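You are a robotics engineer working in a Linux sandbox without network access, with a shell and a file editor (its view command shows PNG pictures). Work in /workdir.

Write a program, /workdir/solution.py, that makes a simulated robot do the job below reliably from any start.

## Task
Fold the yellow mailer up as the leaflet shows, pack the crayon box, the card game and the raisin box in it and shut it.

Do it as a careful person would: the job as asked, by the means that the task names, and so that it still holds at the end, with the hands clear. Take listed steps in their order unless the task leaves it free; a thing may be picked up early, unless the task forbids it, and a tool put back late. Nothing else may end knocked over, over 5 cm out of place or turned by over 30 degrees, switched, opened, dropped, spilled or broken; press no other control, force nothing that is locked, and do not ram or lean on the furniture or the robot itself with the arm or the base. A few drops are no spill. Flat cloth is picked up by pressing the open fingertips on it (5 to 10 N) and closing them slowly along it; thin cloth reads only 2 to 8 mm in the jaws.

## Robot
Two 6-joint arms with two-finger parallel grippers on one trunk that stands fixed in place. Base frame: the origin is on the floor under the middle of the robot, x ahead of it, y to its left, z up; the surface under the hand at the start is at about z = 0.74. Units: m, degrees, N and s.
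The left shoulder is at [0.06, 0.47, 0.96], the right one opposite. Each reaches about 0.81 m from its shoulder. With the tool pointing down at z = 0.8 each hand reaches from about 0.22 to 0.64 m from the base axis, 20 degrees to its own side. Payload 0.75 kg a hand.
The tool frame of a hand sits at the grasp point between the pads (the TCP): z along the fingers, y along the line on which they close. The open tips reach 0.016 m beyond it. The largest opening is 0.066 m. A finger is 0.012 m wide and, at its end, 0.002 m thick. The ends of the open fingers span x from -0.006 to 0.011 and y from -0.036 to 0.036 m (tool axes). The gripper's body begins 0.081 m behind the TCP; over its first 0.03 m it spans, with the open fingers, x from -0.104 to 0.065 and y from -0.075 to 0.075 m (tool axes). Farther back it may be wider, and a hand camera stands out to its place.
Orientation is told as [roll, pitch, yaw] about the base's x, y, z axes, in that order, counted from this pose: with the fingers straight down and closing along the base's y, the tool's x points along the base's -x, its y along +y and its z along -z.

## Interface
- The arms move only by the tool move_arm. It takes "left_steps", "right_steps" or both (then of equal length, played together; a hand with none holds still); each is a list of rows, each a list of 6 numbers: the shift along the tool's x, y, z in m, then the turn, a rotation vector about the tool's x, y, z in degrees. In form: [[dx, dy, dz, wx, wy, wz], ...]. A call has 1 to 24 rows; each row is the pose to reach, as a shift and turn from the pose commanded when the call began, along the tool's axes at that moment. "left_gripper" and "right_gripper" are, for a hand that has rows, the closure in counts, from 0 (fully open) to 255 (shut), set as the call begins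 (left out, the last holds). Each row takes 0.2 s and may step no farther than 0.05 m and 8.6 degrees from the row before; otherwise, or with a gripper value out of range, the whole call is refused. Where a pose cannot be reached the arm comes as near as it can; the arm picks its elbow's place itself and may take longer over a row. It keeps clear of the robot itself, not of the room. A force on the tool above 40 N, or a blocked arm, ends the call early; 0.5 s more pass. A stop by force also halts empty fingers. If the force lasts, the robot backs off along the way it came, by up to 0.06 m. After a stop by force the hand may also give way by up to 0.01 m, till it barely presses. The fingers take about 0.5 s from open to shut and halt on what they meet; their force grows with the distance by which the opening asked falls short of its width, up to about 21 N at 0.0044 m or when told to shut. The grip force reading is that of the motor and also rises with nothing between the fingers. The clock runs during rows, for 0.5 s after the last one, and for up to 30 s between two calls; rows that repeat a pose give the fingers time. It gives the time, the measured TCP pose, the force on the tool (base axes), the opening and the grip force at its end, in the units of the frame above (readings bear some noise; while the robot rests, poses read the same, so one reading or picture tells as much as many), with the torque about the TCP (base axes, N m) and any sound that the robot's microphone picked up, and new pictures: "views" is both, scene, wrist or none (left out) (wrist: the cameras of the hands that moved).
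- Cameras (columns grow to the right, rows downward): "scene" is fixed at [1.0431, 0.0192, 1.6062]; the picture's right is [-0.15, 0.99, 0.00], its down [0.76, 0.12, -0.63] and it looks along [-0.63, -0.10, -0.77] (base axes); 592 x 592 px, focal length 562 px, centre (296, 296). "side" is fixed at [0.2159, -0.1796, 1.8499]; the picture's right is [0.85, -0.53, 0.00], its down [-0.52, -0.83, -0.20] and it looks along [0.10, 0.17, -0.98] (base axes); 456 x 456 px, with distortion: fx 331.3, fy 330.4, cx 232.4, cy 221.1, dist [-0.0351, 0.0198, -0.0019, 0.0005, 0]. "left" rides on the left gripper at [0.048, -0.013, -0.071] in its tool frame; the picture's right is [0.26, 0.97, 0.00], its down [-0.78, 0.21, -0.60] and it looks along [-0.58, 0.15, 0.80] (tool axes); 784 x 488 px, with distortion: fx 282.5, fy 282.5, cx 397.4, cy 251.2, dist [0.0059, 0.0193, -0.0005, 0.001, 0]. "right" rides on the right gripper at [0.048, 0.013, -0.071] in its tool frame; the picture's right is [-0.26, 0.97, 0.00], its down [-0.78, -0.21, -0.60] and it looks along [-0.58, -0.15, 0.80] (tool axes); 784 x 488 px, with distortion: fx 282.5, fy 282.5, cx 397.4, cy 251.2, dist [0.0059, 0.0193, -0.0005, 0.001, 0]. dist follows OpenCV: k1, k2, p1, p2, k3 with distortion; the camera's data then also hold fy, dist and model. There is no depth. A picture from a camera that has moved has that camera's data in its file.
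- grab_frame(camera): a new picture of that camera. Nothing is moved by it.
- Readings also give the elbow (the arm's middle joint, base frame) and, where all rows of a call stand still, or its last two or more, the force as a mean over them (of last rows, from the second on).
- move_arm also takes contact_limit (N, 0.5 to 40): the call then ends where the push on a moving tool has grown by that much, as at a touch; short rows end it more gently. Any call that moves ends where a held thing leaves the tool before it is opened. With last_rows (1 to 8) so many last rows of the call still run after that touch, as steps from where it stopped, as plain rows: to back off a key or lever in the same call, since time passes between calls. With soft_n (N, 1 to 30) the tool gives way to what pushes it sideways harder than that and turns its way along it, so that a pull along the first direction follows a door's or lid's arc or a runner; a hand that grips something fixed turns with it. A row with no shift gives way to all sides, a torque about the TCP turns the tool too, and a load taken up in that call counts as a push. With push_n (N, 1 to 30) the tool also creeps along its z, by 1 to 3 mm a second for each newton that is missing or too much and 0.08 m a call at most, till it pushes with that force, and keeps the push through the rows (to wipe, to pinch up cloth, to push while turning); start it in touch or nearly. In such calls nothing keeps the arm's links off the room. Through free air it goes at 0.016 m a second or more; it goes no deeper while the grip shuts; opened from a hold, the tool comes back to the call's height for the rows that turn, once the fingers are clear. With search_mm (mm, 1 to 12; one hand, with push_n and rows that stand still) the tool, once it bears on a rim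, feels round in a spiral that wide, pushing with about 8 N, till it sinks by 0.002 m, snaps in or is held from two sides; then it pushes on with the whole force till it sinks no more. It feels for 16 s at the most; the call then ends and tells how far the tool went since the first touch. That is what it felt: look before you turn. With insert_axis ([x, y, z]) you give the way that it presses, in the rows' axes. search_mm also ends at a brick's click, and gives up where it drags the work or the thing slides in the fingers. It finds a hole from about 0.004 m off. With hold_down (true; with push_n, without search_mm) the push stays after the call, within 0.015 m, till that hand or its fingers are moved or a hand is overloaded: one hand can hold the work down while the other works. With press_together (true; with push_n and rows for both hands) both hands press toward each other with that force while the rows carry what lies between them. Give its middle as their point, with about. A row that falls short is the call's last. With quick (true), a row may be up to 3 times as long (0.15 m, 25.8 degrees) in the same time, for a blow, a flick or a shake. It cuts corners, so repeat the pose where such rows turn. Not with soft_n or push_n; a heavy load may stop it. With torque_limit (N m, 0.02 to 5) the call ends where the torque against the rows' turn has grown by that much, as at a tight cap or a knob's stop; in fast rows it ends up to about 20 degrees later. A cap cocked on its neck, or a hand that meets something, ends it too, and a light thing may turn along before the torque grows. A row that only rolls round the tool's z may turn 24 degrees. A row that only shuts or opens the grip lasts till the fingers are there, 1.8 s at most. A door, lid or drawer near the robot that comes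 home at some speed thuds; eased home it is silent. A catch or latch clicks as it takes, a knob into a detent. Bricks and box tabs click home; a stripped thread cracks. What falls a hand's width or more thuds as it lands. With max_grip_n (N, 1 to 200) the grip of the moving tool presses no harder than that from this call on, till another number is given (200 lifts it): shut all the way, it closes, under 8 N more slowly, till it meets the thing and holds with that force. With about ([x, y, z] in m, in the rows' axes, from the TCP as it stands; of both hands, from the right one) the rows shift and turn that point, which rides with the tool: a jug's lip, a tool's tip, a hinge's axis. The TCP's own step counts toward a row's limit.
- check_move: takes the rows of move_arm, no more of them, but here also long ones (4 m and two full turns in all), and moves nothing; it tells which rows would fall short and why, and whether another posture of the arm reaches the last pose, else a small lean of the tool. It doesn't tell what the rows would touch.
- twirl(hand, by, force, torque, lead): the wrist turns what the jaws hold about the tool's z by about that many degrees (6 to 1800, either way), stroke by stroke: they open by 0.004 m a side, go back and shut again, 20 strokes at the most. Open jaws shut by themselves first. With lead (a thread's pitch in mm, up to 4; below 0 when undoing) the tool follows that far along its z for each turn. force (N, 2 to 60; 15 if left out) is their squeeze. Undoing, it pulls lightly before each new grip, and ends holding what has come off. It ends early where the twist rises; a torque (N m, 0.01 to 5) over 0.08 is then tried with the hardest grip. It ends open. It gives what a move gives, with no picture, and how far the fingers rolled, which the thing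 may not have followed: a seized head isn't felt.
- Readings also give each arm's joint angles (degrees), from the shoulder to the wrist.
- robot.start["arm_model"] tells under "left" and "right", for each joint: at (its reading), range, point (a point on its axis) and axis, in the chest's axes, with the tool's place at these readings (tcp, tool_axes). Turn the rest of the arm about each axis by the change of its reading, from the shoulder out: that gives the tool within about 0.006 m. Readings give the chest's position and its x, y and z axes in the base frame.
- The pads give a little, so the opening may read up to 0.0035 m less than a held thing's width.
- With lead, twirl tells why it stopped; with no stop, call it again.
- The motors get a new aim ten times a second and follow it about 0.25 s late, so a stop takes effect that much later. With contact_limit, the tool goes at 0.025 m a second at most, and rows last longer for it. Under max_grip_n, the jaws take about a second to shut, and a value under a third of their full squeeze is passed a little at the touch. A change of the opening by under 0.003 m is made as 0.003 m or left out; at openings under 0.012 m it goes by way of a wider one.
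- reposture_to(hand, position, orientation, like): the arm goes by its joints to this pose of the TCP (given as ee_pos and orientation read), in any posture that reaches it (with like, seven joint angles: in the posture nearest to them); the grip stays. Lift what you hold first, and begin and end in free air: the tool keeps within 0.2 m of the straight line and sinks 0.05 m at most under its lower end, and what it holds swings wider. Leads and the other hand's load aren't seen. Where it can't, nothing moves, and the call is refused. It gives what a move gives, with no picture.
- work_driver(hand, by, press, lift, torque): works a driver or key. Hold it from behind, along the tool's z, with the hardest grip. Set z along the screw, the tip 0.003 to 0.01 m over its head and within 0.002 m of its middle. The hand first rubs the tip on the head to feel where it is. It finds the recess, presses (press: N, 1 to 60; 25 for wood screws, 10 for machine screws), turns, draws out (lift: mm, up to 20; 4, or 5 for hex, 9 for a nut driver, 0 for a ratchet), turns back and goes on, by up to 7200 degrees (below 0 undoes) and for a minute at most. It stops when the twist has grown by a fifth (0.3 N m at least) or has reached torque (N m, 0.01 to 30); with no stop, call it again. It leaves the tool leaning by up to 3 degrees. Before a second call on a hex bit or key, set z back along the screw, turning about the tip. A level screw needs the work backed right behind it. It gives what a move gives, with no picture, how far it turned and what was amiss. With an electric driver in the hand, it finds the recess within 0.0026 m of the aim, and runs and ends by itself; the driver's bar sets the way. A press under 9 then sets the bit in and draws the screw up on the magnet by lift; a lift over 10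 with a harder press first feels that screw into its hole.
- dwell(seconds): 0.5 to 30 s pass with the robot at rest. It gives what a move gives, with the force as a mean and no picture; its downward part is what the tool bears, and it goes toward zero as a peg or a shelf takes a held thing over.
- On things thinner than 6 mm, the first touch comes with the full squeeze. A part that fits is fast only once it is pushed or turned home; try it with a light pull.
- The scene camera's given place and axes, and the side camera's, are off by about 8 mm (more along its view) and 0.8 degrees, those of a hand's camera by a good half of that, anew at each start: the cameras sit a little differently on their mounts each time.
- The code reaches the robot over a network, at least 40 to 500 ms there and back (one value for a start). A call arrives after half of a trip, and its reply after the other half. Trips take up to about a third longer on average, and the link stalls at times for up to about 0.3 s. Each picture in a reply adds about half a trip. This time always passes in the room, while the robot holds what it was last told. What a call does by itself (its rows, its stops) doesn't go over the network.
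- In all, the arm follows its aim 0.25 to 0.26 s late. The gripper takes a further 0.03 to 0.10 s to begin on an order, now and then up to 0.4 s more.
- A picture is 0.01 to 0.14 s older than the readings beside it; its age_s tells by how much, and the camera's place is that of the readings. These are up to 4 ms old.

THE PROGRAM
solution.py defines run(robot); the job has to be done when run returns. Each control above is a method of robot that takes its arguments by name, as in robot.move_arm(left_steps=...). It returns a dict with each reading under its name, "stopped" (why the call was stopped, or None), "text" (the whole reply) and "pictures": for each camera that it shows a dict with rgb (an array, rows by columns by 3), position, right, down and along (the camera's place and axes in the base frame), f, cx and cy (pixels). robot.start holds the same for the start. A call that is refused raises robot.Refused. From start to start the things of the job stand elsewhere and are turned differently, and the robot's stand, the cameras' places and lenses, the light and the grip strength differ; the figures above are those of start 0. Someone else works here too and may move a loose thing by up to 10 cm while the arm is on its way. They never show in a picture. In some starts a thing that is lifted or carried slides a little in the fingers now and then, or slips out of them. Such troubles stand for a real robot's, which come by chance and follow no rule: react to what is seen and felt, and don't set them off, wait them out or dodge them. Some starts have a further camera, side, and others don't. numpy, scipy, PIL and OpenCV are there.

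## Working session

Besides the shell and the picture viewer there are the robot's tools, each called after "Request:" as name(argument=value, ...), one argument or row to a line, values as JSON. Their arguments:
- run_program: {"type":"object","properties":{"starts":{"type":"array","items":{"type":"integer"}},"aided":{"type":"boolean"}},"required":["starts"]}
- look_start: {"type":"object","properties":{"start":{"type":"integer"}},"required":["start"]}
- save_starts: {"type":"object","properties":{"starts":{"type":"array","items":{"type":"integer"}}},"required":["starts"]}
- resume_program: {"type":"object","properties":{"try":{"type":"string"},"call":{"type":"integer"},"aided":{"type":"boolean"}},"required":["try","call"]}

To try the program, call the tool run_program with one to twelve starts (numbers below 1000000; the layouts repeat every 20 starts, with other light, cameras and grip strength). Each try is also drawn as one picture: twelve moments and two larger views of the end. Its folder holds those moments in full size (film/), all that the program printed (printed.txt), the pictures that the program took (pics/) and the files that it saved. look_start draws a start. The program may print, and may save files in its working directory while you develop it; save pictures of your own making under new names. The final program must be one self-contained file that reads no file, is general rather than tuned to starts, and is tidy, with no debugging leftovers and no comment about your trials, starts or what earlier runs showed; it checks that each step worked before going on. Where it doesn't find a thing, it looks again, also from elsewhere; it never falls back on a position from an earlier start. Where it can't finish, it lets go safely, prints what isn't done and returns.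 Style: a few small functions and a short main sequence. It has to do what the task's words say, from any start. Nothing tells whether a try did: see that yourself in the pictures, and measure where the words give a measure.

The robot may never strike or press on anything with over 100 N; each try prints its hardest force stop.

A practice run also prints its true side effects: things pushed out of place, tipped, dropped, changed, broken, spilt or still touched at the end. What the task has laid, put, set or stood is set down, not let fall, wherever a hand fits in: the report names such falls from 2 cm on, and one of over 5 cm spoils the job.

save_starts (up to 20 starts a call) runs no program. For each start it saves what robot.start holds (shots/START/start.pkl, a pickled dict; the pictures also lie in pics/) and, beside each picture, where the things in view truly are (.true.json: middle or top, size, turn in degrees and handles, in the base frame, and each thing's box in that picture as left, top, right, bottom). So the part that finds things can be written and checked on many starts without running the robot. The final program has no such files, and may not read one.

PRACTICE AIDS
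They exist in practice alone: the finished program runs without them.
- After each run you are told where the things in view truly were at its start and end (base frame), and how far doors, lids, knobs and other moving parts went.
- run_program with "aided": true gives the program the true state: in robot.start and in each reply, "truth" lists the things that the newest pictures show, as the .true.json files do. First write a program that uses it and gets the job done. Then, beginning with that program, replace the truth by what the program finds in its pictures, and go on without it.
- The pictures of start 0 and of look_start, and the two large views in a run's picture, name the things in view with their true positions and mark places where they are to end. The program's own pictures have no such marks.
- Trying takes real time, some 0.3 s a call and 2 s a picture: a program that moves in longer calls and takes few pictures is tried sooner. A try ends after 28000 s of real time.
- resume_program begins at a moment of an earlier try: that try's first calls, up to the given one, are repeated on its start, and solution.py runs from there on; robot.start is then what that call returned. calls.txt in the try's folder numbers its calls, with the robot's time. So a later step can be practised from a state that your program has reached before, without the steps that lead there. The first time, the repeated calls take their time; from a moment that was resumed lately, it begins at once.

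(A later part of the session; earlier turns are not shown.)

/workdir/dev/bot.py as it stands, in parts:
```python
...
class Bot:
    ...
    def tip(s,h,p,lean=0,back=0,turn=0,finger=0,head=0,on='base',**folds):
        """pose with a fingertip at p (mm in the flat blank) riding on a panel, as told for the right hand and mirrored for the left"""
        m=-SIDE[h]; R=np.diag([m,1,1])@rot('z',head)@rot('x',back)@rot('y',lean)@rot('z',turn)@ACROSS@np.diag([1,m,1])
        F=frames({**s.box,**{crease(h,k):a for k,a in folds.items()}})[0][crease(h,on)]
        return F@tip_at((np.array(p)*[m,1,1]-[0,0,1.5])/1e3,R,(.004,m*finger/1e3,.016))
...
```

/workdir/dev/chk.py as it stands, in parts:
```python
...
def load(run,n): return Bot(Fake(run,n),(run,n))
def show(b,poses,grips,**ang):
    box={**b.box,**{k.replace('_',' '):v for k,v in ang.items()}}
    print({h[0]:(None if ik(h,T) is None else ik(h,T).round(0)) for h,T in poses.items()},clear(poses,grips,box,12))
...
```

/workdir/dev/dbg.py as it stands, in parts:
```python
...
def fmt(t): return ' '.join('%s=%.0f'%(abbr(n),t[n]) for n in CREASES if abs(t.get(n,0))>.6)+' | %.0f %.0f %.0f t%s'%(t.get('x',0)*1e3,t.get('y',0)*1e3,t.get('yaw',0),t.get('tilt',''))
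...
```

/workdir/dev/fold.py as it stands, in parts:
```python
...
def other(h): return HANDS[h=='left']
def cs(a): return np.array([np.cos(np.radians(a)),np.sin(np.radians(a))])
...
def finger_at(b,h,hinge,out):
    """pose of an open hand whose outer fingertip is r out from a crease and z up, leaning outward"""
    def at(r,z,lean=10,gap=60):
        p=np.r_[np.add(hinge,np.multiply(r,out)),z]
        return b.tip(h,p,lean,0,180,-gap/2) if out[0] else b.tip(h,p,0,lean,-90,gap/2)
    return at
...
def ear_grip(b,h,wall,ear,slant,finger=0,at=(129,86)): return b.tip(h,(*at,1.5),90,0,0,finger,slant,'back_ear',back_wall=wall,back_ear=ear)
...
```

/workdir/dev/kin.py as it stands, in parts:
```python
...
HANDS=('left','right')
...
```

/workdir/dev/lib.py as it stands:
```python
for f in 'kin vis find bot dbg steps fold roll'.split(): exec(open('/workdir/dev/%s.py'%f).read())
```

```bash
cd /workdir/dev; cat dbg.py steps.py fold.py roll.py chk.py mk last mont
```

```text
import copy
def truth(r): return {x['name'].replace('yellow mailer ',''):x for x in (r.get('truth') or [])}
SHORT={'front':'front wall','back':'back wall','lid':'lid','tuck':'tuck flap'}
for _h in HANDS:
    SHORT.update({_h+' '+a:_h+' '+b for a,b in (('front ear','front ear'),('back ear','back ear'),('wing','lid wing'),('outer','outer wall'),('top','wall top'),('inner','inner wall'))})
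def abbr(n): return ''.join(w[0] for w in n.split()).upper() if ' ' in n else n
def true_box(b):
    T=truth(b.r); out={n:T[k]['now'] for n,k in SHORT.items() if k in T}
    if 'yellow mailer' in T: m=T['yellow mailer']; out.update(x=m['centre'][0],y=m['centre'][1],yaw=m['yaw'],tilt=m['tilt'])
    return out
def fmt(t): return ' '.join('%s=%.0f'%(abbr(n),t[n]) for n in CREASES if abs(t.get(n,0))>.6)+' | %.0f %.0f %.0f t%s'%(t.get('x',0)*1e3,t.get('y',0)*1e3,t.get('yaw',0),t.get('tilt',''))
def rep(b,tag,cams=('side',)):
    b.grab(*cams)
    print(b.n,tag,fmt(true_box(b)),' '.join('%s%s'%(h[0],b.lag(h).round(0).astype(int)) for h in HANDS))
def use_truth(b):
    t=true_box(b); t.pop('tilt',0); o=b.mem.setdefault('shift',{k:b.box[k]-t[k] for k in ('x','y')})
    b.box.update(t); b.box['x']+=o['x']; b.box['y']+=o['y']; b.note()
from scipy.spatial import cKDTree
def _box(x,y,z,d=8):
    g=np.stack(np.meshgrid(*[np.linspace(a,b,max(2,int((b-a)/d)+1)) for a,b in (x,y,z)]),-1).reshape(-1,3)
    return g[(np.isclose(g,[x[0],y[0],z[0]])|np.isclose(g,[x[1],y[1],z[1]])).any(1)]
def hand_parts(h,w):
    w=w*500; f=[]
    for z in np.arange(-14,-81,-6):
        a=min(6+.38*(16-z),27); t=min(2+.31*(16-z),24)
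        f+=[(x,s*(w+y),z) for x in np.linspace(-a,a,6) for y in (0,t/2,t) for s in (1,-1)]
    P={'fing':np.array(f),'rail':_box((-35,35),(-75,75),(-111,-81)),'d405':_box((-104,-35),(-23,23),(-125,-81)),
       'cam':_box((32,65),(-13*SIDE[h]-15,-13*SIDE[h]+15),(-95,-64)),'wrist':_box((-35,35),(-35,35),(-235,-111),12)}
    return {k:v/1e3 for k,v in P.items()}
_G=np.argwhere(LABEL[::4,::4]>=0)[:,::-1]*4; _GL=LABEL[_G[:,1],_G[:,0]]
def clear(poses,grips,box,lim=10):
    F,_=frames(box); C=np.zeros((len(_G),3))
    for i,T in enumerate(F.values()): C[_GL==i]=apply(T,np.c_[(_G[_GL==i]-300)/1e3,np.zeros((_GL==i).sum())])
    tree=cKDTree(C); names=list(PANELS); out=[]; W={h:{k:apply(T,v) for k,v in hand_parts(h,grips[h]).items()} for h,T in poses.items()}
    for h in W:
        for k,P in W[h].items():
            d,i=tree.query(P); j=d.argmin()
            if d[j]*1e3<lim and (k!='fing' or d[j]<.004): out.append('%s.%s~%s:%.0f'%(h[0],k,abbr(names[_GL[i[j]]]),d[j]*1e3))
            if k!='fing' and P[:,2].min()<.765: out.append('%s.%s~table:%.0f'%(h[0],k,P[:,2].min()*1e3-740))
            d=np.hypot(np.maximum(P[:,0]-.175,0),np.maximum(P[:,2]-.833,0)).min()*1e3
            if d<lim: out.append('%s.%s~plate:%.0f'%(h[0],k,d))
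            d=(P[:,2]-.75-np.clip(P[:,0]-.56,-1,.3)*.9)[P[:,0]>.55]
            if len(d) and d.min()<.01: out.append('%s.%s~board'%(h[0],k))
    if len(W)==2:
        d=cKDTree(np.vstack(list(W['left'].values()))).query(np.vstack(list(W['right'].values())))[0].min()*1e3
        if d<30: out.append('hands:%.0f'%d)
    return ' '.join(out)
def rep(b,tag,cams=('side',)):
    b.grab(*cams); t=true_box(b); box={**b.box,**{k:v for k,v in t.items() if k in CREASES}}
    print(b.n,tag,fmt(t),' '.join('%s%s'%(h[0],b.lag(h).round(0).astype(int)) for h in HANDS),clear({h:b.at(h) for h in HANDS},b.grip,box))
def side_pose(h,x,y,z,head,lean,roll):
    """a pose told for the right hand, mirrored for the left"""
    m=-SIDE[h]; return pose([x,m*y,z],aim(m*head,lean,m*roll))
LOOK=(.33,-.2,.92,80,25,75)
SURVEY=[(.33,-.25,.95,85,28,-30),(.42,-.14,.84,110,40,0),(.30,-.14,.84,30,10,-100),(.42,-.17,.85,120,45,90),(.30,-.15,.84,85,30,90),
        (.29,-.15,.87,10,20,-20),(.36,-.14,.84,60,5,130),LOOK]
def both(spec): return {h:side_pose(h,*spec) for h in HANDS}
def fly(b,ways,**kw): return b.move(ways,swing=True,free=True,step=.045,turn=8,**kw)
def survey(b):
    views=[]
    for spec in SURVEY: views+=views_of(fly(b,both(spec),hold=1,views='wrist'))
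    fixed=b.grab(*[c for c in ('scene','side') if c in b.robot.start['pictures']])
    b.box=find_blank(views+fixed,b.cal)
    b.box=fit(views+fixed,b.box,dict(x=20,y=20,z=2,yaw=5),b.cal,HANDS+tuple(v.name for v in fixed),(30,20,12,8,5,3,3))
    b.note()
def look_flat(b):
    views=views_of(fly(b,both(LOOK),hold=1,views='wrist'))
    b.box=fit(views,dict(find_blank(views,b.cal),z=b.box['z']),dict(x=20,y=20,yaw=5),b.cal); b.note()
def shoulder(h): return np.array([.06,.47*SIDE[h],.96])
def pressing(h,p,lean=15):
    d=p-shoulder(h); return tip_at(p,aim(np.degrees(np.arctan2(d[1],d[0])),lean,-90*SIDE[h]))
def wrap(a): return (a+180)%360-180
def raised(T,dz): return pose([0,0,dz])@T
def slide(b,x,y,yaw):
    """drags the flat blank towards this place with a fingertip of each hand"""
    turn=wrap(yaw-b.box['yaw']); A=b.frame(); inner=cv2.erode((LABEL>=0).astype('u1'),np.ones((35,35)))
    uv=np.argwhere(inner[::15,::15])[:,::-1]*15-300; P=np.c_[uv,np.full(len(uv),3)]/1e3
    for part in np.array([1,.75,.5,.3])*min(1,55/max(abs(turn),1)):
        way=[pose(A[:3,3]+t*np.array([x-A[0,3],y-A[1,3],0]),rot('z',b.box['yaw']+t*turn)) for t in np.linspace(0,part,5)]
        Q=np.array([apply(T,P) for T in way]); cost={}
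        for h in HANDS:
            far=np.linalg.norm((Q-shoulder(h))[...,:2],axis=-1).max(0)
            cost[h]=((Q[...,:2]-[.33,.15*SIDE[h]])**2).sum(-1).max(0)+(far>.58)+(Q[...,0].min(0)<.255)+(Q[...,0].max(0)>.48)
        total=cost['left'][:,None]+cost['right']+((Q[:,:,None,1]-Q[:,None,:,1]).min(0)<.17)
        if total.min()<1: break
    else: raise Trouble('the blank is out of reach')
    tracks={h:Q[:,k] for h,k in zip(HANDS,np.unravel_index(total.argmin(),total.shape))}
    ways={h:[pressing(h,p) for p in tracks[h]] for h in HANDS}
    fly(b,{h:raised(ways[h][0],.025) for h in HANDS},grip={h:0 for h in HANDS})
    b.move({h:raised(ways[h][0],-.003) for h in HANDS},step=.012,hold=1)
    print('touch',[((b.at(h)-ways[h][0])[:3,3]*1e3).round(1) for h in HANDS])
    pull={h:tracks[h][-1]-tracks[h][0] for h in HANDS}
    b.move({h:[raised(T,-.001) for T in ways[h][1:]] for h in HANDS},step=.02,hold=1,push={h:1.5*pull[h]/(np.linalg.norm(pull[h])+.005)+[0,0,-4] for h in HANDS})
    print('lag',[((b.at(h)-ways[h][-1])[:3,3]*1e3).round(1) for h in HANDS],'aim',way[-1][:2,3],b.box['yaw']+part*turn)
    b.move({h:[b.at(h),raised(b.at(h),.03)] for h in HANDS},step=.015)
def square(b,x,y):
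    for _ in range(8):
        if np.hypot(b.box['x']-x,b.box['y']-y)<.01 and abs(wrap(b.box['yaw']+90))<3: return
        slide(b,x,y,-90); look_flat(b); print(fmt(b.box),'true',fmt(true_box(b)))
    raise Trouble('the blank would not be squared up')
PRESS=11
def other(h): return HANDS[h=='left']
def cs(a): return np.array([np.cos(np.radians(a)),np.sin(np.radians(a))])
def hold(b,h,u,v,lean=15,back=0,turn=0):
    T=b.tip(h,(u,v,3),lean,back,turn)
    fly(b,{h:raised(T,.12)},grip={h:0})
    b.move({h:[raised(T,.02),raised(T,.005),raised(T,-.0015)]},hold=1)
    b.move({h:b.at(h)},hold=1,push={h:(0,0,-PRESS)})
def let_go(b,h,dz=.05): b.move({h:[b.at(h),raised(b.at(h),dz)]},step=.02)
def work(b,h,path,force=(0,0,0),**kw):
    """moves one hand with this push, which the holding hand answers"""
    k=other(h); F=b.force(h,force)
    return b.move({h:path,k:b.goal(k)},push={h:F,k:(-F[0],-F[1],-PRESS)},**kw)
def finger_at(b,h,hinge,out):
    """pose of an open hand whose outer fingertip is r out from a crease and z up, leaning outward"""
    def at(r,z,lean=10,gap=60):
        p=np.r_[np.add(hinge,np.multiply(r,out)),z]
        return b.tip(h,p,lean,0,180,-gap/2) if out[0] else b.tip(h,p,0,lean,-90,gap/2)
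    return at
def pry(b,h,hinge,out,length):
    """starts a flat flap by the friction of one finger on its edge"""
    at=finger_at(b,h,hinge,out); inward=-np.r_[out,0]
    fly(b,{h:at(length+7,100)},grip={h:.06}); b.move({h:at(length+7,15)},free=True)
    b.move({h:at(length+7,-1.5)},step=.012,hold=1)
    z=b.lag(h)[2]-1.5; arc=lambda *angles:[at(*(length*cs(a)+[0,z])) for a in angles]
    work(b,h,arc(0),4.5*inward-[0,0,3],step=.004,hold=1); rep(b,'  edge')
    work(b,h,arc(8,16,24),4.5*inward,step=.01); rep(b,'  24')
    work(b,h,arc(36,48),2*inward,step=.015); rep(b,'  pried')
    work(b,h,at(length+14,length*cs(48)[1]),step=.015)
def swing(b,h,hinge,out,length,start,end,force,lean=25,bend=0,over=18):
    """turns a started flap on, with its edge lying on the leaning finger"""
    at=finger_at(b,h,hinge,out); over=min(over,(length*cs(start)[1]-2)/cs(lean)[0])
    tip=lambda a:length*cs(a)-over*cs(max(90-lean,a+bend))+1.5*cs(a-90)+[0,1.5]
    b.move({h:[at(length+bend+8,30,lean),at(length+bend+4,3,lean)]},step=.02)
    b.move({h:at(*tip(start),lean)},step=.008,hold=1); rep(b,'  under')
    for part in np.array_split(np.arange(end,start,-12)[::-1],2):
        a=part[-1]; work(b,h,[at(*tip(a),lean) for a in part],force*np.r_[-cs(a)[1]*np.array(out),cs(a)[0]],step=.012,hold=1); rep(b,'  swung%d'%a)
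    work(b,h,[at(*tip(a),lean) for a in np.arange(end-15,end/2-20,-15)],step=.025)
    let_go(b,h,.06)
def ear_grip(b,h,wall,ear,slant,finger=0,at=(129,86)): return b.tip(h,(*at,1.5),90,0,0,finger,slant,'back_ear',back_wall=wall,back_ear=ear)
def fold_front(b,h):
    pry(b,h,(20,-56.5),(0,-1),64.5); rep(b,'rest'); use_truth(b)
    swing(b,h,(70,-56.5),(0,-1),64.5,b.box['front'],125,2,15)
def fold_front_ear(b,h):
    at=lambda a,up=20:b.tip(h,(133,-56.5-up,1.5),0,90,-90,on='front_ear',front_ear=a)
    fly(b,{h:at(0,100)},grip={h:.04})
    b.move({h:at(0)},step=.02); b.move({},grip={h:.012},hold=1)
    b.move({h:[at(a) for a in (20,40,60)]},turn=8,hold=1); rep(b,'ear1')
    b.move({h:[at(a) for a in (80,100,120,132)]},turn=8,hold=1); rep(b,'ear2')
    b.move({h:[at(a) for a in (110,90,65)]},turn=8); b.move({h:[at(65),at(65,100)]},grip={h:.025})
def fold_side(b,h):
    pry(b,h,(166.7,0),(1,0),66); rep(b,'rest'); use_truth(b)
    swing(b,h,(98.3,0),(1,0),123,11,122,.6,35,17,20)
def fold_back_ear(b,h):
    pry(b,h,(94.8,85),(1,0),52.2); rep(b,'rest'); use_truth(b)
    swing(b,h,(94.8,85),(1,0),52.2,b.box[h+' back ear'],122,1,25,over=14)
def raise_back(b,h,far):
    """turns the back wall up by its ear and, half way, slides the box out from the robot"""
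    k=other(h); crank=lambda *angles:[ear_grip(b,h,a,75,43) for a in angles]
    fly(b,{h:ear_grip(b,h,0,70,43)@pose([0,0,-.06])},grip={h:.05})
    b.move({h:crank(0)},step=.015,hold=1)
    b.move({},grip={h:0},hold=2); print('pinch',b.r[h+'_width'],b.r[h+'_finger_force'])
    b.move({h:crank(14,28,42,55)},step=.01); rep(b,'55')
    shift=pose(b.frame()[:3,1]*far); b.box['x']+=shift[0,3]; b.box['y']+=shift[1,3]
    b.move({h:crank(55),k:shift@b.at(k)},step=.015,hold=1,push={k:b.force(k,(0,2,-3))}); rep(b,'slid'); use_truth(b)
    b.move({h:crank(68,80,90),k:b.at(k)},step=.01,hold=1,push={k:(0,0,-8)}); rep(b,'92')
    b.move({h:crank(75,55,38)},step=.012)
    b.move({},grip={h:.03},hold=2)
    b.move({h:b.at(h)@pose([0,0,-.05])})
def stand_back(b):
    h,k='right','left'; grip=lambda a,e:ear_grip(b,h,a,e,55,at=(131,90)); a0=b.box['back']
    fly(b,{h:pose([-.02,0,.06])@grip(a0,62)},grip={h:.03})
    b.move({h:grip(a0,63)},step=.015,hold=1); rep(b,'round')
    b.move({},grip={h:0},hold=2); print('pinch',b.r[h+'_width'],b.r[h+'_finger_force'])
    b.move({h:[grip(45,78),grip(60,88),grip(72,92)]},step=.01,hold=1); rep(b,'72')
    b.move({h:b.goal(h),k:[b.at(k),raised(b.at(k),.1)]},push={h:(0,0,-4)}); rep(b,'alone')
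    fly(b,{k:span_at(b,50,40,130)},grip={k:.066})
    b.move({h:[grip(82,102),grip(92,110)]},step=.01,push={h:(0,0,-4)})
    b.move({h:b.goal(h)},push={h:(0,0,-10)},hold=1); rep(b,'92')
def span_at(b,a,r=0,z=0,back=13,over=22):
    e=64.5*cs(a)-over*cs(max(90-back,a))+1.5*cs(a-90)+[r,z+1.5]
    return b.tip('left',(87,-56.5-e[0],e[1]),8,back,82,-33)
def span_walls(b):
    h,k='left','right'; a0=b.box['front']
    b.move({h:[span_at(b,a0,12,60),span_at(b,a0,10)]},step=.02,hold=1)
    for angles,F in (((a0,62,72),(-1,1.5,0)),((82,92),(-2,3,0))):
        b.move({h:[span_at(b,a) for a in angles]},step=.008,hold=1,push={h:b.force(h,F)}); rep(b,'front%d'%angles[-1])
    print(b.where(h,33))
    b.move({h:span_at(b,92,back=6)},turn=3,hold=1,push={h:b.force(h,(-1,3,-4))}); rep(b,'landed'); print(b.where(h,33))
    b.move({h:b.goal(h)},hold=1,push={h:b.force(h,(0,3,-10))}); rep(b,'pressed',('side','left')); print(b.where(h,33))
    b.move({k:b.at(k)},grip={k:.02},hold=2); b.move({k:b.at(k)@pose([0,0,-.07])},step=.015); rep(b,'held',('side','left'))
def roll(b,h):
    at=lambda u,z,gap=60:b.tip(h,(u,0,z),0,16,0,-gap/2)
    fly(b,{h:at(150,150)},grip={h:.06})
    b.move({h:[at(190,140),at(188,97)]},step=.02)
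    b.move({h:[at(174,97),at(150,108),at(120,114),at(95,113)]},step=.015,hold=1); rep(b,'up')
    arc=lambda a,gap:at(*(np.array([95,68])+47*cs(a)),gap)
    b.move({h:[arc(a,60) for a in (115,135,155,175)]},step=.012,hold=1); rep(b,'175')
    for angles,gap in (((190,205),52),((215,225),42),((235,245),28)):
        b.move({h:[arc(a,gap) for a in angles]},grip={h:gap/1e3},step=.008,hold=1); rep(b,'%d'%angles[-1])
    r=b.move({h:at(95,22,0)},grip={h:0},step=.004,hold=3); print(r['text'][-300:]); rep(b,'shut')
    b.move({},grip={h:.03},hold=2); rep(b,'open')
    b.move({h:b.at(h)@pose([0,0,-.08])})
exec(open('/workdir/dev/lib.py').read())
class Fake:
    def __init__(s,run,n): s.start=[x for x in pickle.load(open('/workdir/runs/%s/log.pkl'%run,'rb')) if x['n']<=n][-1]['r']
def load(run,n): return Bot(Fake(run,n),(run,n))
def show(b,poses,grips,**ang):
    box={**b.box,**{k.replace('_',' '):v for k,v in ang.items()}}
    print({h[0]:(None if ik(h,T) is None else ik(h,T).round(0)) for h,T in poses.items()},clear(poses,grips,box,12))
def card_tree(box):
    F,_=frames(box); C=np.zeros((len(_G),3))
    for i,T in enumerate(F.values()): C[_GL==i]=apply(T,np.c_[(_G[_GL==i]-300)/1e3,np.zeros((_GL==i).sum())])
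    return cKDTree(C)
def cloud(h,T,w,skip=0):
    P=np.vstack(list(hand_parts(h,w).values())); return apply(T,P[P[:,2]<-skip])
def room(P):
    d=np.hypot(np.maximum(P[:,0]-.175,0),np.maximum(P[:,2]-.833,0)).min()
    return min(d,((P[:,2]-.75-(P[:,0]-.56)*.9)*.74+(P[:,0]<.55)).min())
def B(b,**ang): return {**b.box,**{k.replace('_',' '):v for k,v in ang.items()}}
def best_holder(b,h,cases,us=(0,20,40,60,75),vs=(-40,-20,0,20,40),leans=(0,15,30),backs=(-10,0,10,20),turns=range(-180,180,20),n=4):
    """cases: (box, other hand's pose, its opening)"""
    trees=[card_tree(c[0]) for c in cases]; oth=cKDTree(np.vstack([cloud(other(h),c[1],c[2]) for c in cases])); out=[]
    P0=np.vstack(list(hand_parts(h,0).values())); P0=P0[P0[:,2]<-.02][::3]; C=cKDTree(np.vstack([t.data for t in trees]))
    for u in us:
     for v in vs:
      for l in leans:
       for k in backs:
        for t in turns:
            T=b.tip(h,(u,v,3),l,k,t); q=ik(h,T)
            if q is None or (q<LIM[:,0]+12).any() or (q>LIM[:,1]-12).any() or q[4]<15: continue
            P=apply(T,P0); s=(room(P)*1e3,C.query(P,distance_upper_bound=.04)[0].min()*1e3,oth.query(P,distance_upper_bound=.06)[0].min()*1e3-10)
            out.append((min(s)-.1*(l+abs(k))-.05*u,(u,v,l,k,t),np.round(s),q.round(0)))
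    out.sort(key=lambda x:-x[0])
    for o in out[:n]: print(*o[1:])
#!/bin/bash
cd /workdir/dev && cat kin.py vis.py find.py bot.py dbg.py steps.py fold.py roll.py "$@" > ../solution.py
#!/bin/bash
cd /workdir/runs; d=$(ls -d * | tail -1); echo $d; cat $d/printed.txt | cut -c1-220
#!/usr/bin/env python3
# mont cols scale files...
import sys
from PIL import Image, ImageDraw
c=int(sys.argv[1]); k=float(sys.argv[2]); fs=sys.argv[3:]
ims=[Image.open(f).convert('RGB') for f in fs]; ims=[i.resize((int(i.width*k),int(i.height*k)),Image.LANCZOS) for i in ims]
w=max(i.width for i in ims); h=max(i.height for i in ims)
W=Image.new('RGB',(w*c,h*((len(ims)+c-1)//c)))
for n,(i,f) in enumerate(zip(ims,fs)):
    ImageDraw.Draw(i).text((3,3),f.split('/')[-1],fill=(255,0,0)); W.paste(i,((n%c)*w,(n//c)*h))
W.save('/workdir/v/a.png')
```

```bash
cd /workdir; cat dev/e1.py; echo ----; cat dev/e2.py; echo ----; cat dev/e_roll.py; echo; cat dev/lib.py; ls runs; dev/last; ls start0/pics; ls shots/0 shots/0/pics
```

```text
def run(robot):
    b=Bot(robot,('027_start16',85)); h='right'
    try:
        at=finger_at(b,h,(94.8,85),(1,0)); tip=lambda a:at(*(38*cs(a)+1.5*cs(a-90)+[0,1.5]),25)
        for top,wait in ((140,0),(160,0),(178,0),(178,25)):
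            b.move({h:[tip(a) for a in np.arange(top,100,-12)[::-1]]},step=.01,hold=1,push={h:(0,0,-2 if top>170 else 0)}); rep(b,'top%d'%top)
            if wait: b.call('dwell',seconds=wait)
            b.move({h:[tip(a) for a in np.arange(top,45,-12)]},step=.004,hold=1); rep(b,'rest')
        b.move({h:[tip(a) for a in (70,90)]},step=.005,hold=1); rep(b,'90')
        b.move({h:[tip(a) for a in (70,45)]},step=.005,hold=1); rep(b,'rest')
    finally: b.save()
----
def run(robot):
    b=Bot(robot)
    try:
        x=X(b,mailer_frame(robot.start)); W=0.04
        L=lambda z:x.tp((-10,45,z),-50,30,0)
        R=lambda p,lean=25:x.tp(p,90,lean,90,W,-1)
        b.move(left=L(100),right=R((35,-135,100)),grip={'left':0,'right':W},free=True)
        b.move(left=L(15),right=R((35,-135,15)),free=True,step=.015)
        b.move(left=L(-8),right=R((35,-135,-4)),step=.005); x.rep('down')
        z=apply(inv(x.M)@b.at('right'),[0,0,0])[2]-apply(inv(x.M)@b.want['right'],[0,0,0])[2]; z=z*1e3-4; print('table at',z)
        b.move(right=R((35,-115,z-1.5)),step=.004); x.rep('edge')
        H=(35,-56.5); A=(0,-1)
        for a0,a1 in ((0,10),(10,25),(25,45)):
            b.move(right=[R(arc(H,58.5,a,A)+[0,0,z-1.5]) for a in np.linspace(a0,a1,6)],step=.004); x.rep(('lift',a1))
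        b.move(right=[R((35,-135,40)),R((35,-135,z+4))],step=.01); x.rep('off')
        b.move(right=[R((35,-135,z+4),45)],grip={'right':0},step=.01); W=0
        b.move(right=[R((35,-100,z+4),45)],step=.01); x.rep('under')
        for a in (60,90,120,150,175):
            b.move(right=[R(arc(H,42,t,A)+[0,0,z],45) for t in np.linspace(10,a,8)],step=.01); x.rep(('push',a))
            if a==175: b.move(right=R(arc(H,42,185,A)+[0,0,z],45),hold=20); x.rep('press')
            b.move(right=[R(arc(H,42,t,A)+[0,0,z],45) for t in np.linspace(a,10,8)],step=.01); x.rep(('rel',a))
    finally: b.save()
----
HIGH=(.36,-.2,.96,80,25,75)
def peek(b,tag):
    fly(b,both(HIGH),hold=1); rep(b,tag,('side','scene','left','right')); use_truth(b)
def run(robot):
    b=Bot(robot,('029_start16',204))
    try:
        hold(b,'left',50,-15,0,20,40); rep(b,'held'); use_truth(b)
        stand_back(b); use_truth(b); span_walls(b); use_truth(b); roll(b,'right'); rep(b,'rolled')
        let_go(b,'left',.1); peek(b,'all')
    finally: b.save()

for f in 'kin vis find bot dbg steps fold roll'.split(): exec(open('/workdir/dev/%s.py'%f).read())
002_start0
003_start4
004_start5
005_start12
005_start8
006_start5
007_start5
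008_start5
009_start12
010_start2
010_start3
011_start16
011_start3
012_start3
013_start16
014_start16
015_start16
016_start16
017_start16
018_start16
019_start16
020_start16
021_start16
022_start16
023_start16
024_start16
025_start16
026_start16
027_start16
028_start16
029_start16
030_start16
031_start16
031_start16
87 top140 LBE=64 RBE=140 | 302 0 -92 t0 l[ 2 -2  0] r[1 3 1] hands:15
89 rest LBE=64 RBE=73 | 302 0 -92 t0 l[ 2 -2  0] r[0 1 0] 
91 top160 LBE=64 RBE=160 | 302 0 -92 t0 l[ 2 -2  0] r[1 2 1] hands:7
93 rest LBE=64 RBE=84 | 302 0 -92 t0 l[ 2 -2  0] r[-1  1  0] 
95 top178 LBE=64 RBE=172 | 302 0 -92 t0 l[ 2 -2  0] r[4 2 4] hands:12
97 rest LBE=64 RBE=94 | 302 0 -92 t0 l[ 2 -2  0] r[0 1 0] 
99 top178 LBE=64 RBE=172 | 302 0 -92 t0 l[ 2 -2  0] r[4 1 4] hands:12
102 rest LBE=64 RBE=104 | 302 0 -92 t0 l[ 2 -2  0] r[ 1  2 -1] 
104 90 LBE=64 RBE=104 | 302 0 -92 t0 l[ 2 -2  0] r[ 1  0 -1] 
106 rest LBE=64 RBE=104 | 302 0 -92 t0 l[ 2 -2  0] r[0 1 1] 
000_left.json
000_left.png
000_right.json
000_right.png
000_scene.json
000_scene.png
000_side.json
000_side.png
shots/0:
pics
start.pkl

shots/0/pics:
000_left.json
000_left.png
000_left.true.json
000_right.json
000_right.png
000_right.true.json
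000_scene.json
000_scene.png
000_scene.true.json
000_side.json
000_side.png
000_side.true.json
```

View /workdir/start0/pics/000_scene.png

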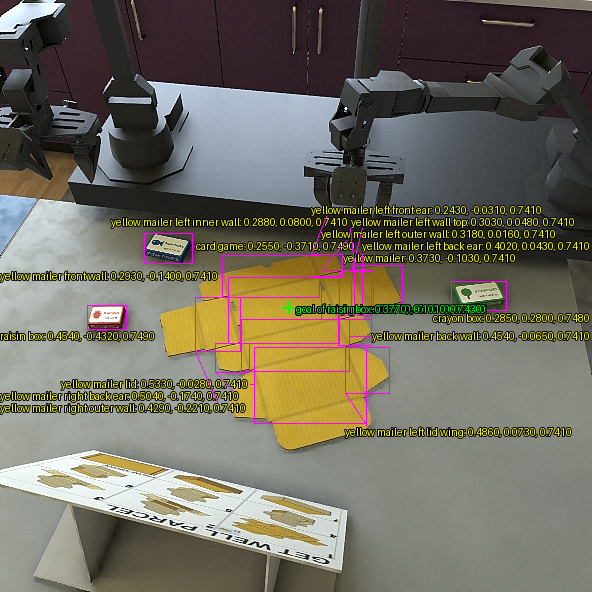

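```bash
cd /workdir/dev; cat ../runs/027_start16/printed.txt | cut -c1-150 | tail -22; echo; cat ../runs/029_start16/printed.txt | cut -c1-170 | head -40; ls ../runs/029_start16
cat > t.py <<'E'
exec(open('chk.py').read())
b=load('011_start16',40); print(fmt(b.box))
for h in HANDS:
  k=other(h)
  for hold_ in ((72,0,10,0,100),(60,8,0,20,-110),(70,8,10,15,-110)):
    H=b.tip(k,(*hold_[:2],3),*hold_[2:]); print(h,hold_)
    at=finger_at(b,h,(94.8,85),(1,0))
    for a in (120,170): show(b,{h:at(*(38*cs(a)+[0,3]),25),k:H},{h:.06,k:0},**{h+'_back_ear':a,k+'_back_ear':88})
    for a in (0,45,90): show(b,{h:ear_grip(b,h,a,84,43),k:H},{h:.0,k:0},**{h+'_back_ear':84,k+'_back_ear':88,'back':a})
E
python3 t.py
```

```text
105 back LBE=64 RBE=63 | 404 -3 -93 t0 l[-1  2  0] r[ 1  1 -2] 
  pry right z 1.9 [-11.  -8.   8.] [0.1 1.2 0.7]
114   pried front=25 back=30 LBE=64 LO=1 RBE=63 RO=1 | 412 -1 -91 t4 l[7 3 2] r[ 2 -1 -6] 
116 rest front=7 back=29 LBE=64 LO=1 RBE=63 | 412 0 -91 t0 l[8 2 0] r[ 0  0 -2] 
120   swung62 front=58 back=29 LBE=64 RBE=63 | 414 0 -90 t0 l[8 4 0] r[ 0  0 -1] 
122   swung122 front=120 back=29 LBE=64 RBE=63 | 414 0 -90 t0 l[8 4 0] r[-1  1  0] 
125 front front=61 back=29 LBE=64 RBE=63 | 414 0 -90 t0 l[8 4 0] r[ 0  0 -1] 
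128 ear front=104 back=30 LBE=64 RBE=63 | 416 1 -88 t0 l[9 5 0] r[-4 -9  0] r.fing~front:3
  pry right z 0.0 [ -9. -14.  13.] [0.5 0.9 0.8]
135   pried front=61 back=30 LBE=64 RBE=63 RT=14 RI=28 | 416 1 -88 t0 l[10  5  0] r[-2  0  4] 
137 rest front=61 back=30 LBE=64 RBE=63 RT=-1 RI=9 | 416 1 -88 t0 l[10  5  0] r[-1  1  1] 
141   swung59 front=60 back=30 LBE=64 RBE=63 | 416 1 -88 t0 l[10  5  0] r[-2 -1  1] 
143   swung107 front=60 back=30 LBE=64 RBE=63 | 416 1 -88 t0 l[10  5  0] r[-2 -2 -1] 
151 half front=60 LBE=64 RBE=63 RI=8 | 415 3 -88 t0 l[ 0  2 -1] r[ 1  1 -2] 
155 held front=60 back=30 LBE=64 RBE=63 RI=8 | 415 3 -88 t0 l[ 0  2 -1] r[ 0  0 -1] 
158 ear front=101 back=30 LFE=1 LBE=64 RBE=63 | 419 1 -90 t0 l[-4 -8  1] r[ 3  1 -1] l.fing~front:2 hands:21
  pry left z 0.8 [-6. 12. 13.] [-1.1  0.6  0.6]
165   pried front=61 back=30 LBE=64 LT=16 LI=26 RBE=63 | 419 -2 -90 t0 l[-5 -1  4] r[ 6  2 -1] 
167 rest front=61 back=30 LBE=64 LT=1 LI=8 RBE=63 | 419 -2 -90 t0 l[-1  1  0] r[ 6  2 -1] 
171   swung60 front=60 back=30 LBE=64 RBE=63 | 419 -2 -90 t0 l[-2 -1  1] r[ 6  2 -1] 
173   swung108 front=60 back=30 LBE=64 RBE=63 RI=8 | 419 -2 -90 t0 l[-2 -1  0] r[ 6  2 -1] 
181 all front=60 LBE=64 LI=7 RBE=63 RI=8 | 419 -3 -90 t0 l[ 3  0 -2] r[-1  1 -1] 

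109 held front=1 back=30 LBE=64 RBE=63 | 404 -2 -93 t0 l[ 2 -1  0] r[ 1  1 -2] 
114   edge front=1 back=30 LBE=64 RBE=63 | 402 0 -93 t0 l[ 4 -4  0] r[-1 -1  1] hands:22
116   24 front=18 back=30 LBE=64 RBE=63 | 407 0 -90 t0 l[ 5 -4  0] r[ 4  2 -7] hands:15
118   pried front=40 back=30 LBE=64 RBE=63 | 407 0 -90 t0 l[ 5 -4  0] r[ 4 -2 -7] hands:11
120 rest front=15 back=30 LBE=64 RBE=63 | 407 0 -90 t0 l[ 5 -4 -1] r[-2  0 -1] 
123   under front=15 back=30 LBE=64 | 407 0 -90 t0 l[ 5 -4 -1] r[ 0 -2 -1] hands:24
125   swung65 front=63 back=30 LBE=64 RBE=63 | 408 0 -90 t0 l[ 5 -4  0] r[-1  0 -1] hands:28
127   swung125 front=124 back=30 LBE=64 RBE=63 | 408 0 -90 t0 l[ 5 -3  0] r[-2 -1 -1] hands:17
130 front front=62 back=30 LBE=64 RBE=63 | 408 0 -90 t0 l[ 5 -3 -1] r[ 0 -1 -2] 
135 ear1 front=63 back=30 LBE=64 RFE=48 RBE=63 | 408 0 -90 t0 l[ 5 -3 -1] r[ 4 -2 -2] r.fing~RFE:3
137 ear2 front=54 back=30 LBE=64 RFE=122 RBE=63 | 408 0 -90 t0 l[ 5 -3 -1] r[ 3  0 -1] r.fing~RFE:1
144   edge front=54 back=30 LBE=64 RFE=62 RBE=63 | 408 -1 -90 t0 l[ 4 -3  0] r[ 2 -1  1] 
146   24 front=54 back=30 LBE=64 RFE=62 RBE=63 RT=11 RI=12 | 408 -1 -90 t0 l[ 4 -3  0] r[3 0 0] 
148   pried front=54 back=30 LBE=64 RFE=62 RBE=63 RT=15 RI=38 | 409 0 -90 t0 l[ 4 -3  0] r[0 1 3] 
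150 rest front=54 back=30 LBE=64 RFE=62 RBE=63 RT=1 RI=14 | 409 0 -90 t0 l[ 4 -3  0] r[-1  1  1] 
153   under front=54 back=30 LBE=64 RFE=62 RBE=63 RO=2 RT=4 RI=19 | 409 0 -90 t0 l[ 4 -3  0] r[ 3  1 -2] r.fing~RI:2
155   swung62 front=54 back=30 LBE=64 RFE=62 RBE=63 RO=49 RT=8 RI=25 | 409 0 -90 t0 l[ 4 -3  0] r[-1  0  0] 
157   swung122 front=54 back=30 LBE=64 RFE=115 RBE=106 RO=104 RT=12 RI=30 | 409 0 -90 t0 l[ 4 -3  0] r[ 3  1 -1] 
165 half LBE=64 RFE=63 RBE=63 RO=51 RT=3 RI=16 | 408 1 -90 t0 l[-1  1  1] r[ 2  0 -1] 
169 held front=52 back=30 LBE=64 RFE=63 RBE=63 RO=50 RT=3 RI=16 | 408 0 -90 t0 l[-1  1  1] r[0 0 0] 
174 ear1 front=59 back=30 LFE=49 LBE=64 RFE=63 RBE=63 RO=49 RT=3 | 408 0 -90 t0 l[ 1 -1  0] r[ 0 -1  0] l.fing~LFE:3
176 ear2 front=46 back=30 LFE=122 LBE=64 RFE=63 RBE=63 RO=49 RT=3 RI=16 | 408 0 -90 t0 l[1 2 2] r[ 0 -1  0] l.fing~LFE:3
183   edge front=48 back=30 LFE=62 LBE=64 RFE=63 RBE=63 RO=49 RT=3 | 408 1 -90 t0 l[2 1 1] r[0 0 0] 
185   24 front=48 back=30 LFE=62 LBE=64 LT=11 LI=12 RFE=63 RBE=63 RO=49 RT=3 | 409 1 -90 t0 l[ 3  2 -1] r[0 0 0] 
187   pried front=48 back=30 LFE=62 LBE=64 LT=16 LI=35 RFE=63 RBE=63 RO=49 RT=3 | 409 1 -90 t0 l[2 2 2] r[0 0 0] 
189 rest front=48 back=30 LFE=62 LT=1 LI=13 RFE=63 RBE=63 RO=49 RT=3 RI=16 | 409 1 -90 t0 l[0 1 0] r[0 0 0] 
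192   under front=48 back=30 LFE=62 LBE=64 LO=2 LT=5 LI=17 RFE=63 RBE=63 RO=49 RT=3 | 409 1 -90 t0 l[ 3  2 -1] r[0 0 0] l.fing~LI:3
194   swung62 front=48 back=30 LFE=62 LBE=64 LO=48 LT=9 LI=23 RFE=63 RBE=63 RO=49 RT=3 | 409 1 -90 t0 l[1 1 0] r[0 0 0] 
196   swung122 front=49 back=30 LFE=116 LBE=109 LO=106 LT=12 LI=26 RFE=63 RBE=63 RO=49 RT=3 | 409 1 -90 t0 l[ 2  2 -2] r[0 0 0] hands:22
204 all LFE=64 LBE=64 LO=52 LT=3 LI=15 RFE=63 RBE=63 RO=49 RT=3 RI=16 | 409 0 -90 t0 l[ 2  1 -3] r[-1  2 -1] 
calls.txt
film
film.png
log.pkl
pics
printed.txt
solution.py
 | 304 1 -92 t
left (72, 0, 10, 0, 100)
{'l': array([-45.,  38.,  88., -29.,  40., -22.]), 'r': array([ 56.,  35., 101.,   9.,  36., 131.])} 
{'l': array([-46.,  43.,  84., -29.,  38., -23.]), 'r': array([ 56.,  35., 101.,   9.,  36., 131.])} 
{'l': array([-37.,  73.,  27., -29., 112., 144.]), 'r': array([ 56.,  35., 101.,   9.,  36., 131.])} 
{'l': array([-51.,  34.,  92.,  -2.,  50., 137.]), 'r': array([ 56.,  35., 101.,   9.,  36., 131.])} 
{'l': array([-72.,  34., 116.,  85.,  41.,  42.]), 'r': array([ 56.,  35., 101.,   9.,  36., 131.])} l.d405~table:18 l.d405~plate:0 r.fing~RBE:1 r.rail~RW:2
left (60, 8, 0, 20, -110)
{'l': array([-45.,  38.,  88., -29.,  40., -22.]), 'r': array([ 67.,  39.,  94., -28.,  42.,  20.])} hands:23
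{'l': array([-46.,  43.,  84., -29.,  38., -23.]), 'r': array([ 67.,  39.,  94., -28.,  42.,  20.])} hands:5
{'l': array([-37.,  73.,  27., -29., 112., 144.]), 'r': array([ 67.,  39.,  94., -28.,  42.,  20.])} 
{'l': array([-51.,  34.,  92.,  -2.,  50., 137.]), 'r': array([ 67.,  39.,  94., -28.,  42.,  20.])} hands:2
{'l': array([-72.,  34., 116.,  85.,  41.,  42.]), 'r': array([ 67.,  39.,  94., -28.,  42.,  20.])} l.d405~table:18 l.d405~plate:0 r.rail~lid:4 hands:8
left (70, 8, 10, 15, -110)
{'l': array([-45.,  38.,  88., -29.,  40., -22.]), 'r': array([ 62.,  34., 104., -20.,  27.,  10.])} 
{'l': array([-46.,  43.,  84., -29.,  38., -23.]), 'r': array([ 62.,  34., 104., -20.,  27.,  10.])} hands:22
{'l': array([-37.,  73.,  27., -29., 112., 144.]), 'r': array([ 62.,  34., 104., -20.,  27.,  10.])} 
{'l': array([-51.,  34.,  92.,  -2.,  50., 137.]), 'r': array([ 62.,  34., 104., -20.,  27.,  10.])} hands:24
{'l': array([-72.,  34., 116.,  85.,  41.,  42.]), 'r': array([ 62.,  34., 104., -20.,  27.,  10.])} l.d405~table:18 l.d405~plate:0 r.fing~RBE:2 r.rail~RW:1 hands:28
right (72, 0, 10, 0, 100)
{'r': array([45., 36., 91., 28., 37., 27.]), 'l': array([ -55.,   36.,  100.,  -10.,   37., -125.])} 
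{'r': array([47., 41., 87., 29., 35., 27.]), 'l': array([ -55.,   36.,  100.,  -10.,   37., -125.])} 
{'r': array([  37.,   66.,   41.,   30.,  104., -145.]), 'l': array([ -55.,   36.,  100.,  -10.,   37., -125.])} 
{'r': array([  52.,   33.,   94.,    1.,   49., -132.]), 'l': array([ -55.,   36.,  100.,  -10.,   37., -125.])} 
{'r': array([ 74.,  35., 114., -79.,  45., -44.]), 'l': array([ -55.,   36.,  100.,  -10.,   37., -125.])} r.d405~table:18 r.d405~plate:0 l.fing~LBE:1 l.rail~LW:2
right (60, 8, 0, 20, -110)
{'r': array([45., 36., 91., 28., 37., 27.]), 'l': array([-66.,  39.,  96.,  29.,  40., -15.])} hands:23
{'r': array([47., 41., 87., 29., 35., 27.]), 'l': array([-66.,  39.,  96.,  29.,  40., -15.])} hands:5
{'r': array([  37.,   66.,   41.,   30.,  104., -145.]), 'l': array([-66.,  39.,  96.,  29.,  40., -15.])} 
{'r': array([  52.,   33.,   94.,    1.,   49., -132.]), 'l': array([-66.,  39.,  96.,  29.,  40., -15.])} hands:2
{'r': array([ 74.,  35., 114., -79.,  45., -44.]), 'l': array([-66.,  39.,  96.,  29.,  40., -15.])} r.d405~table:18 r.d405~plate:0 l.rail~lid:4 hands:8
right (70, 8, 10, 15, -110)
{'r': array([45., 36., 91., 28., 37., 27.]), 'l': array([-61.,  34., 105.,  17.,  26.,  -2.])} 
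{'r': array([47., 41., 87., 29., 35., 27.]), 'l': array([-61.,  34., 105.,  17.,  26.,  -2.])} hands:22
{'r': array([  37.,   66.,   41.,   30.,  104., -145.]), 'l': array([-61.,  34., 105.,  17.,  26.,  -2.])} 
{'r': array([  52.,   33.,   94.,    1.,   49., -132.]), 'l': array([-61.,  34., 105.,  17.,  26.,  -2.])} hands:24
{'r': array([ 74.,  35., 114., -79.,  45., -44.]), 'l': array([-61.,  34., 105.,  17.,  26.,  -2.])} r.d405~table:18 r.d405~plate:0 l.fing~LBE:2 l.rail~LW:1 hands:28
```

```bash
cd /workdir; tail -22 runs/027_start16/solution.py; head -32 runs/027_start16/printed.txt | cut -c1-150; tail -16 runs/029_start16/solution.py
```

```text
    b.move({h:crank(55),k:shift@b.at(k)},step=.015,hold=1,push={k:b.force(k,(0,2,-3))}); rep(b,'slid'); use_truth(b)
    b.move({h:crank(68,80,90),k:b.at(k)},step=.01,hold=1,push={k:(0,0,-8)}); rep(b,'92')
    b.move({h:crank(75,55,38)},step=.012)
    b.move({},grip={h:.03},hold=2)
    b.move({h:b.at(h)@pose([0,0,-.05])})
HIGH=(.36,-.2,.96,80,25,75)
def peek(b,tag):
    fly(b,both(HIGH),hold=1); rep(b,tag,('side','scene','left','right')); use_truth(b)
def run(robot):
    b=Bot(robot,('011_start16',40))
    try:
        b.grab('side'); use_truth(b)
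        for h in HANDS:
            hold(b,other(h),60,8,0,20,-110); b.grab('side'); use_truth(b)
            fold_back_ear(b,h)
            if h=='left': let_go(b,other(h)); peek(b,'ear')
        raise_back(b,h,.11); let_go(b,'left',.1); peek(b,'back')
        hold(b,'left',25,30,30,0,90); fold_front(b,'right'); rep(b,'front'); use_truth(b); fold_front_ear(b,'right'); fold_side(b,'right')
        let_go(b,'left',.12); peek(b,'half')
        hold(b,'right',50,30,15,-10,-120); rep(b,'held'); fold_front_ear(b,'left'); fold_side(b,'left')
        let_go(b,'right',.12); peek(b,'all')
    finally: b.save()
  pry left z 1.5 [-5. 15. 10.] [-1.4  2.5  0.9]
51   pried LBE=57 | 303 0 -93 t0 l[-9  3  9] r[ 3 -2  0] 
53 rest LBE=26 | 303 0 -93 t0 l[-1  2 -1] r[ 2 -2  0] 
57   swung74 LBE=83 | 303 0 -93 t0 l[-4  1  3] r[ 2 -2  0] 
59   swung122 LBE=127 | 303 0 -93 t0 l[-1  2 -1] r[ 2 -2  0] hands:21
67 ear LBE=64 | 302 0 -93 t0 l[ 0  1 -2] r[0 0 0] 
  pry right z 1.0 [ -7. -14.  10.] [-1.2  0.4  0.4]
77   pried LBE=64 RBE=57 | 302 0 -92 t0 l[ 2 -2  0] r[-9  2  8] 
79 rest LBE=64 RBE=25 | 302 0 -92 t0 l[ 2 -2  0] r[-1  1  1] 
83   swung74 LBE=64 RBE=81 | 302 0 -92 t0 l[ 2 -2  0] r[-3  0  3] 
85   swung122 LBE=64 RBE=125 | 302 0 -92 t0 l[ 2 -2  0] r[-1  0  0] hands:22
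pinch 0.0017 32.8
92 55 back=54 LBE=64 RBE=74 | 301 0 -93 t0 l[ 1 -3  0] r[ 1  1 -2] hands:9
94 slid front=1 back=51 LBE=64 RBE=75 | 407 -3 -92 t1 l[4 4 0] r[ 0 -2 -1] hands:12
96 92 back=81 LBE=64 RBE=75 | 405 -4 -94 t0 l[ 2 -4 -1] r[2 2 3] r.d405~table:20 hands:29
105 back LBE=64 RBE=63 | 404 -3 -93 t0 l[-1  2  0] r[ 1  1 -2] 
  pry right z 1.9 [-11.  -8.   8.] [0.1 1.2 0.7]
114   pried front=25 back=30 LBE=64 LO=1 RBE=63 RO=1 | 412 -1 -91 t4 l[7 3 2] r[ 2 -1 -6] 
116 rest front=7 back=29 LBE=64 LO=1 RBE=63 | 412 0 -91 t0 l[8 2 0] r[ 0  0 -2] 
120   swung62 front=58 back=29 LBE=64 RBE=63 | 414 0 -90 t0 l[8 4 0] r[ 0  0 -1] 
122   swung122 front=120 back=29 LBE=64 RBE=63 | 414 0 -90 t0 l[8 4 0] r[-1  1  0] 
125 front front=61 back=29 LBE=64 RBE=63 | 414 0 -90 t0 l[8 4 0] r[ 0  0 -1] 
128 ear front=104 back=30 LBE=64 RBE=63 | 416 1 -88 t0 l[9 5 0] r[-4 -9  0] r.fing~front:3
  pry right z 0.0 [ -9. -14.  13.] [0.5 0.9 0.8]
135   pried front=61 back=30 LBE=64 RBE=63 RT=14 RI=28 | 416 1 -88 t0 l[10  5  0] r[-2  0  4] 
137 rest front=61 back=30 LBE=64 RBE=63 RT=-1 RI=9 | 416 1 -88 t0 l[10  5  0] r[-1  1  1] 
141   swung59 front=60 back=30 LBE=64 RBE=63 | 416 1 -88 t0 l[10  5  0] r[-2 -1  1] 
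143   swung107 front=60 back=30 LBE=64 RBE=63 | 416 1 -88 t0 l[10  5  0] r[-2 -2 -1] 
151 half front=60 LBE=64 RBE=63 RI=8 | 415 3 -88 t0 l[ 0  2 -1] r[ 1  1 -2] 
155 held front=60 back=30 LBE=64 RBE=63 RI=8 | 415 3 -88 t0 l[ 0  2 -1] r[ 0  0 -1] 
158 ear front=101 back=30 LFE=1 LBE=64 RBE=63 | 419 1 -90 t0 l[-4 -8  1] r[ 3  1 -1] l.fing~front:2 hands:21
  pry left z 0.8 [-6. 12. 13.] [-1.1  0.6  0.6]
    b.move({h:crank(68,80,90),k:b.at(k)},step=.01,hold=1,push={k:(0,0,-8)}); rep(b,'92')
    b.move({h:crank(75,55,38)},step=.012)
    b.move({},grip={h:.03},hold=2)
    b.move({h:b.at(h)@pose([0,0,-.05])})
HIGH=(.36,-.2,.96,80,25,75)
def peek(b,tag):
    fly(b,both(HIGH),hold=1); rep(b,tag,('side','scene','left','right')); use_truth(b)
def run(robot):
    b=Bot(robot,('027_start16',105))
    try:
        b.box['back']=30
        hold(b,'left',35,8,25,0,90); rep(b,'held'); use_truth(b); fold_front(b,'right'); rep(b,'front'); use_truth(b); fold_front_ear(b,'right'); fold_side(b,'right')
        let_go(b,'left',.12); peek(b,'half')
        hold(b,'right',50,20,15,-10,-120); rep(b,'held'); use_truth(b); fold_front_ear(b,'left'); fold_side(b,'left')
        let_go(b,'right',.12); peek(b,'all')
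    finally: b.save()
```

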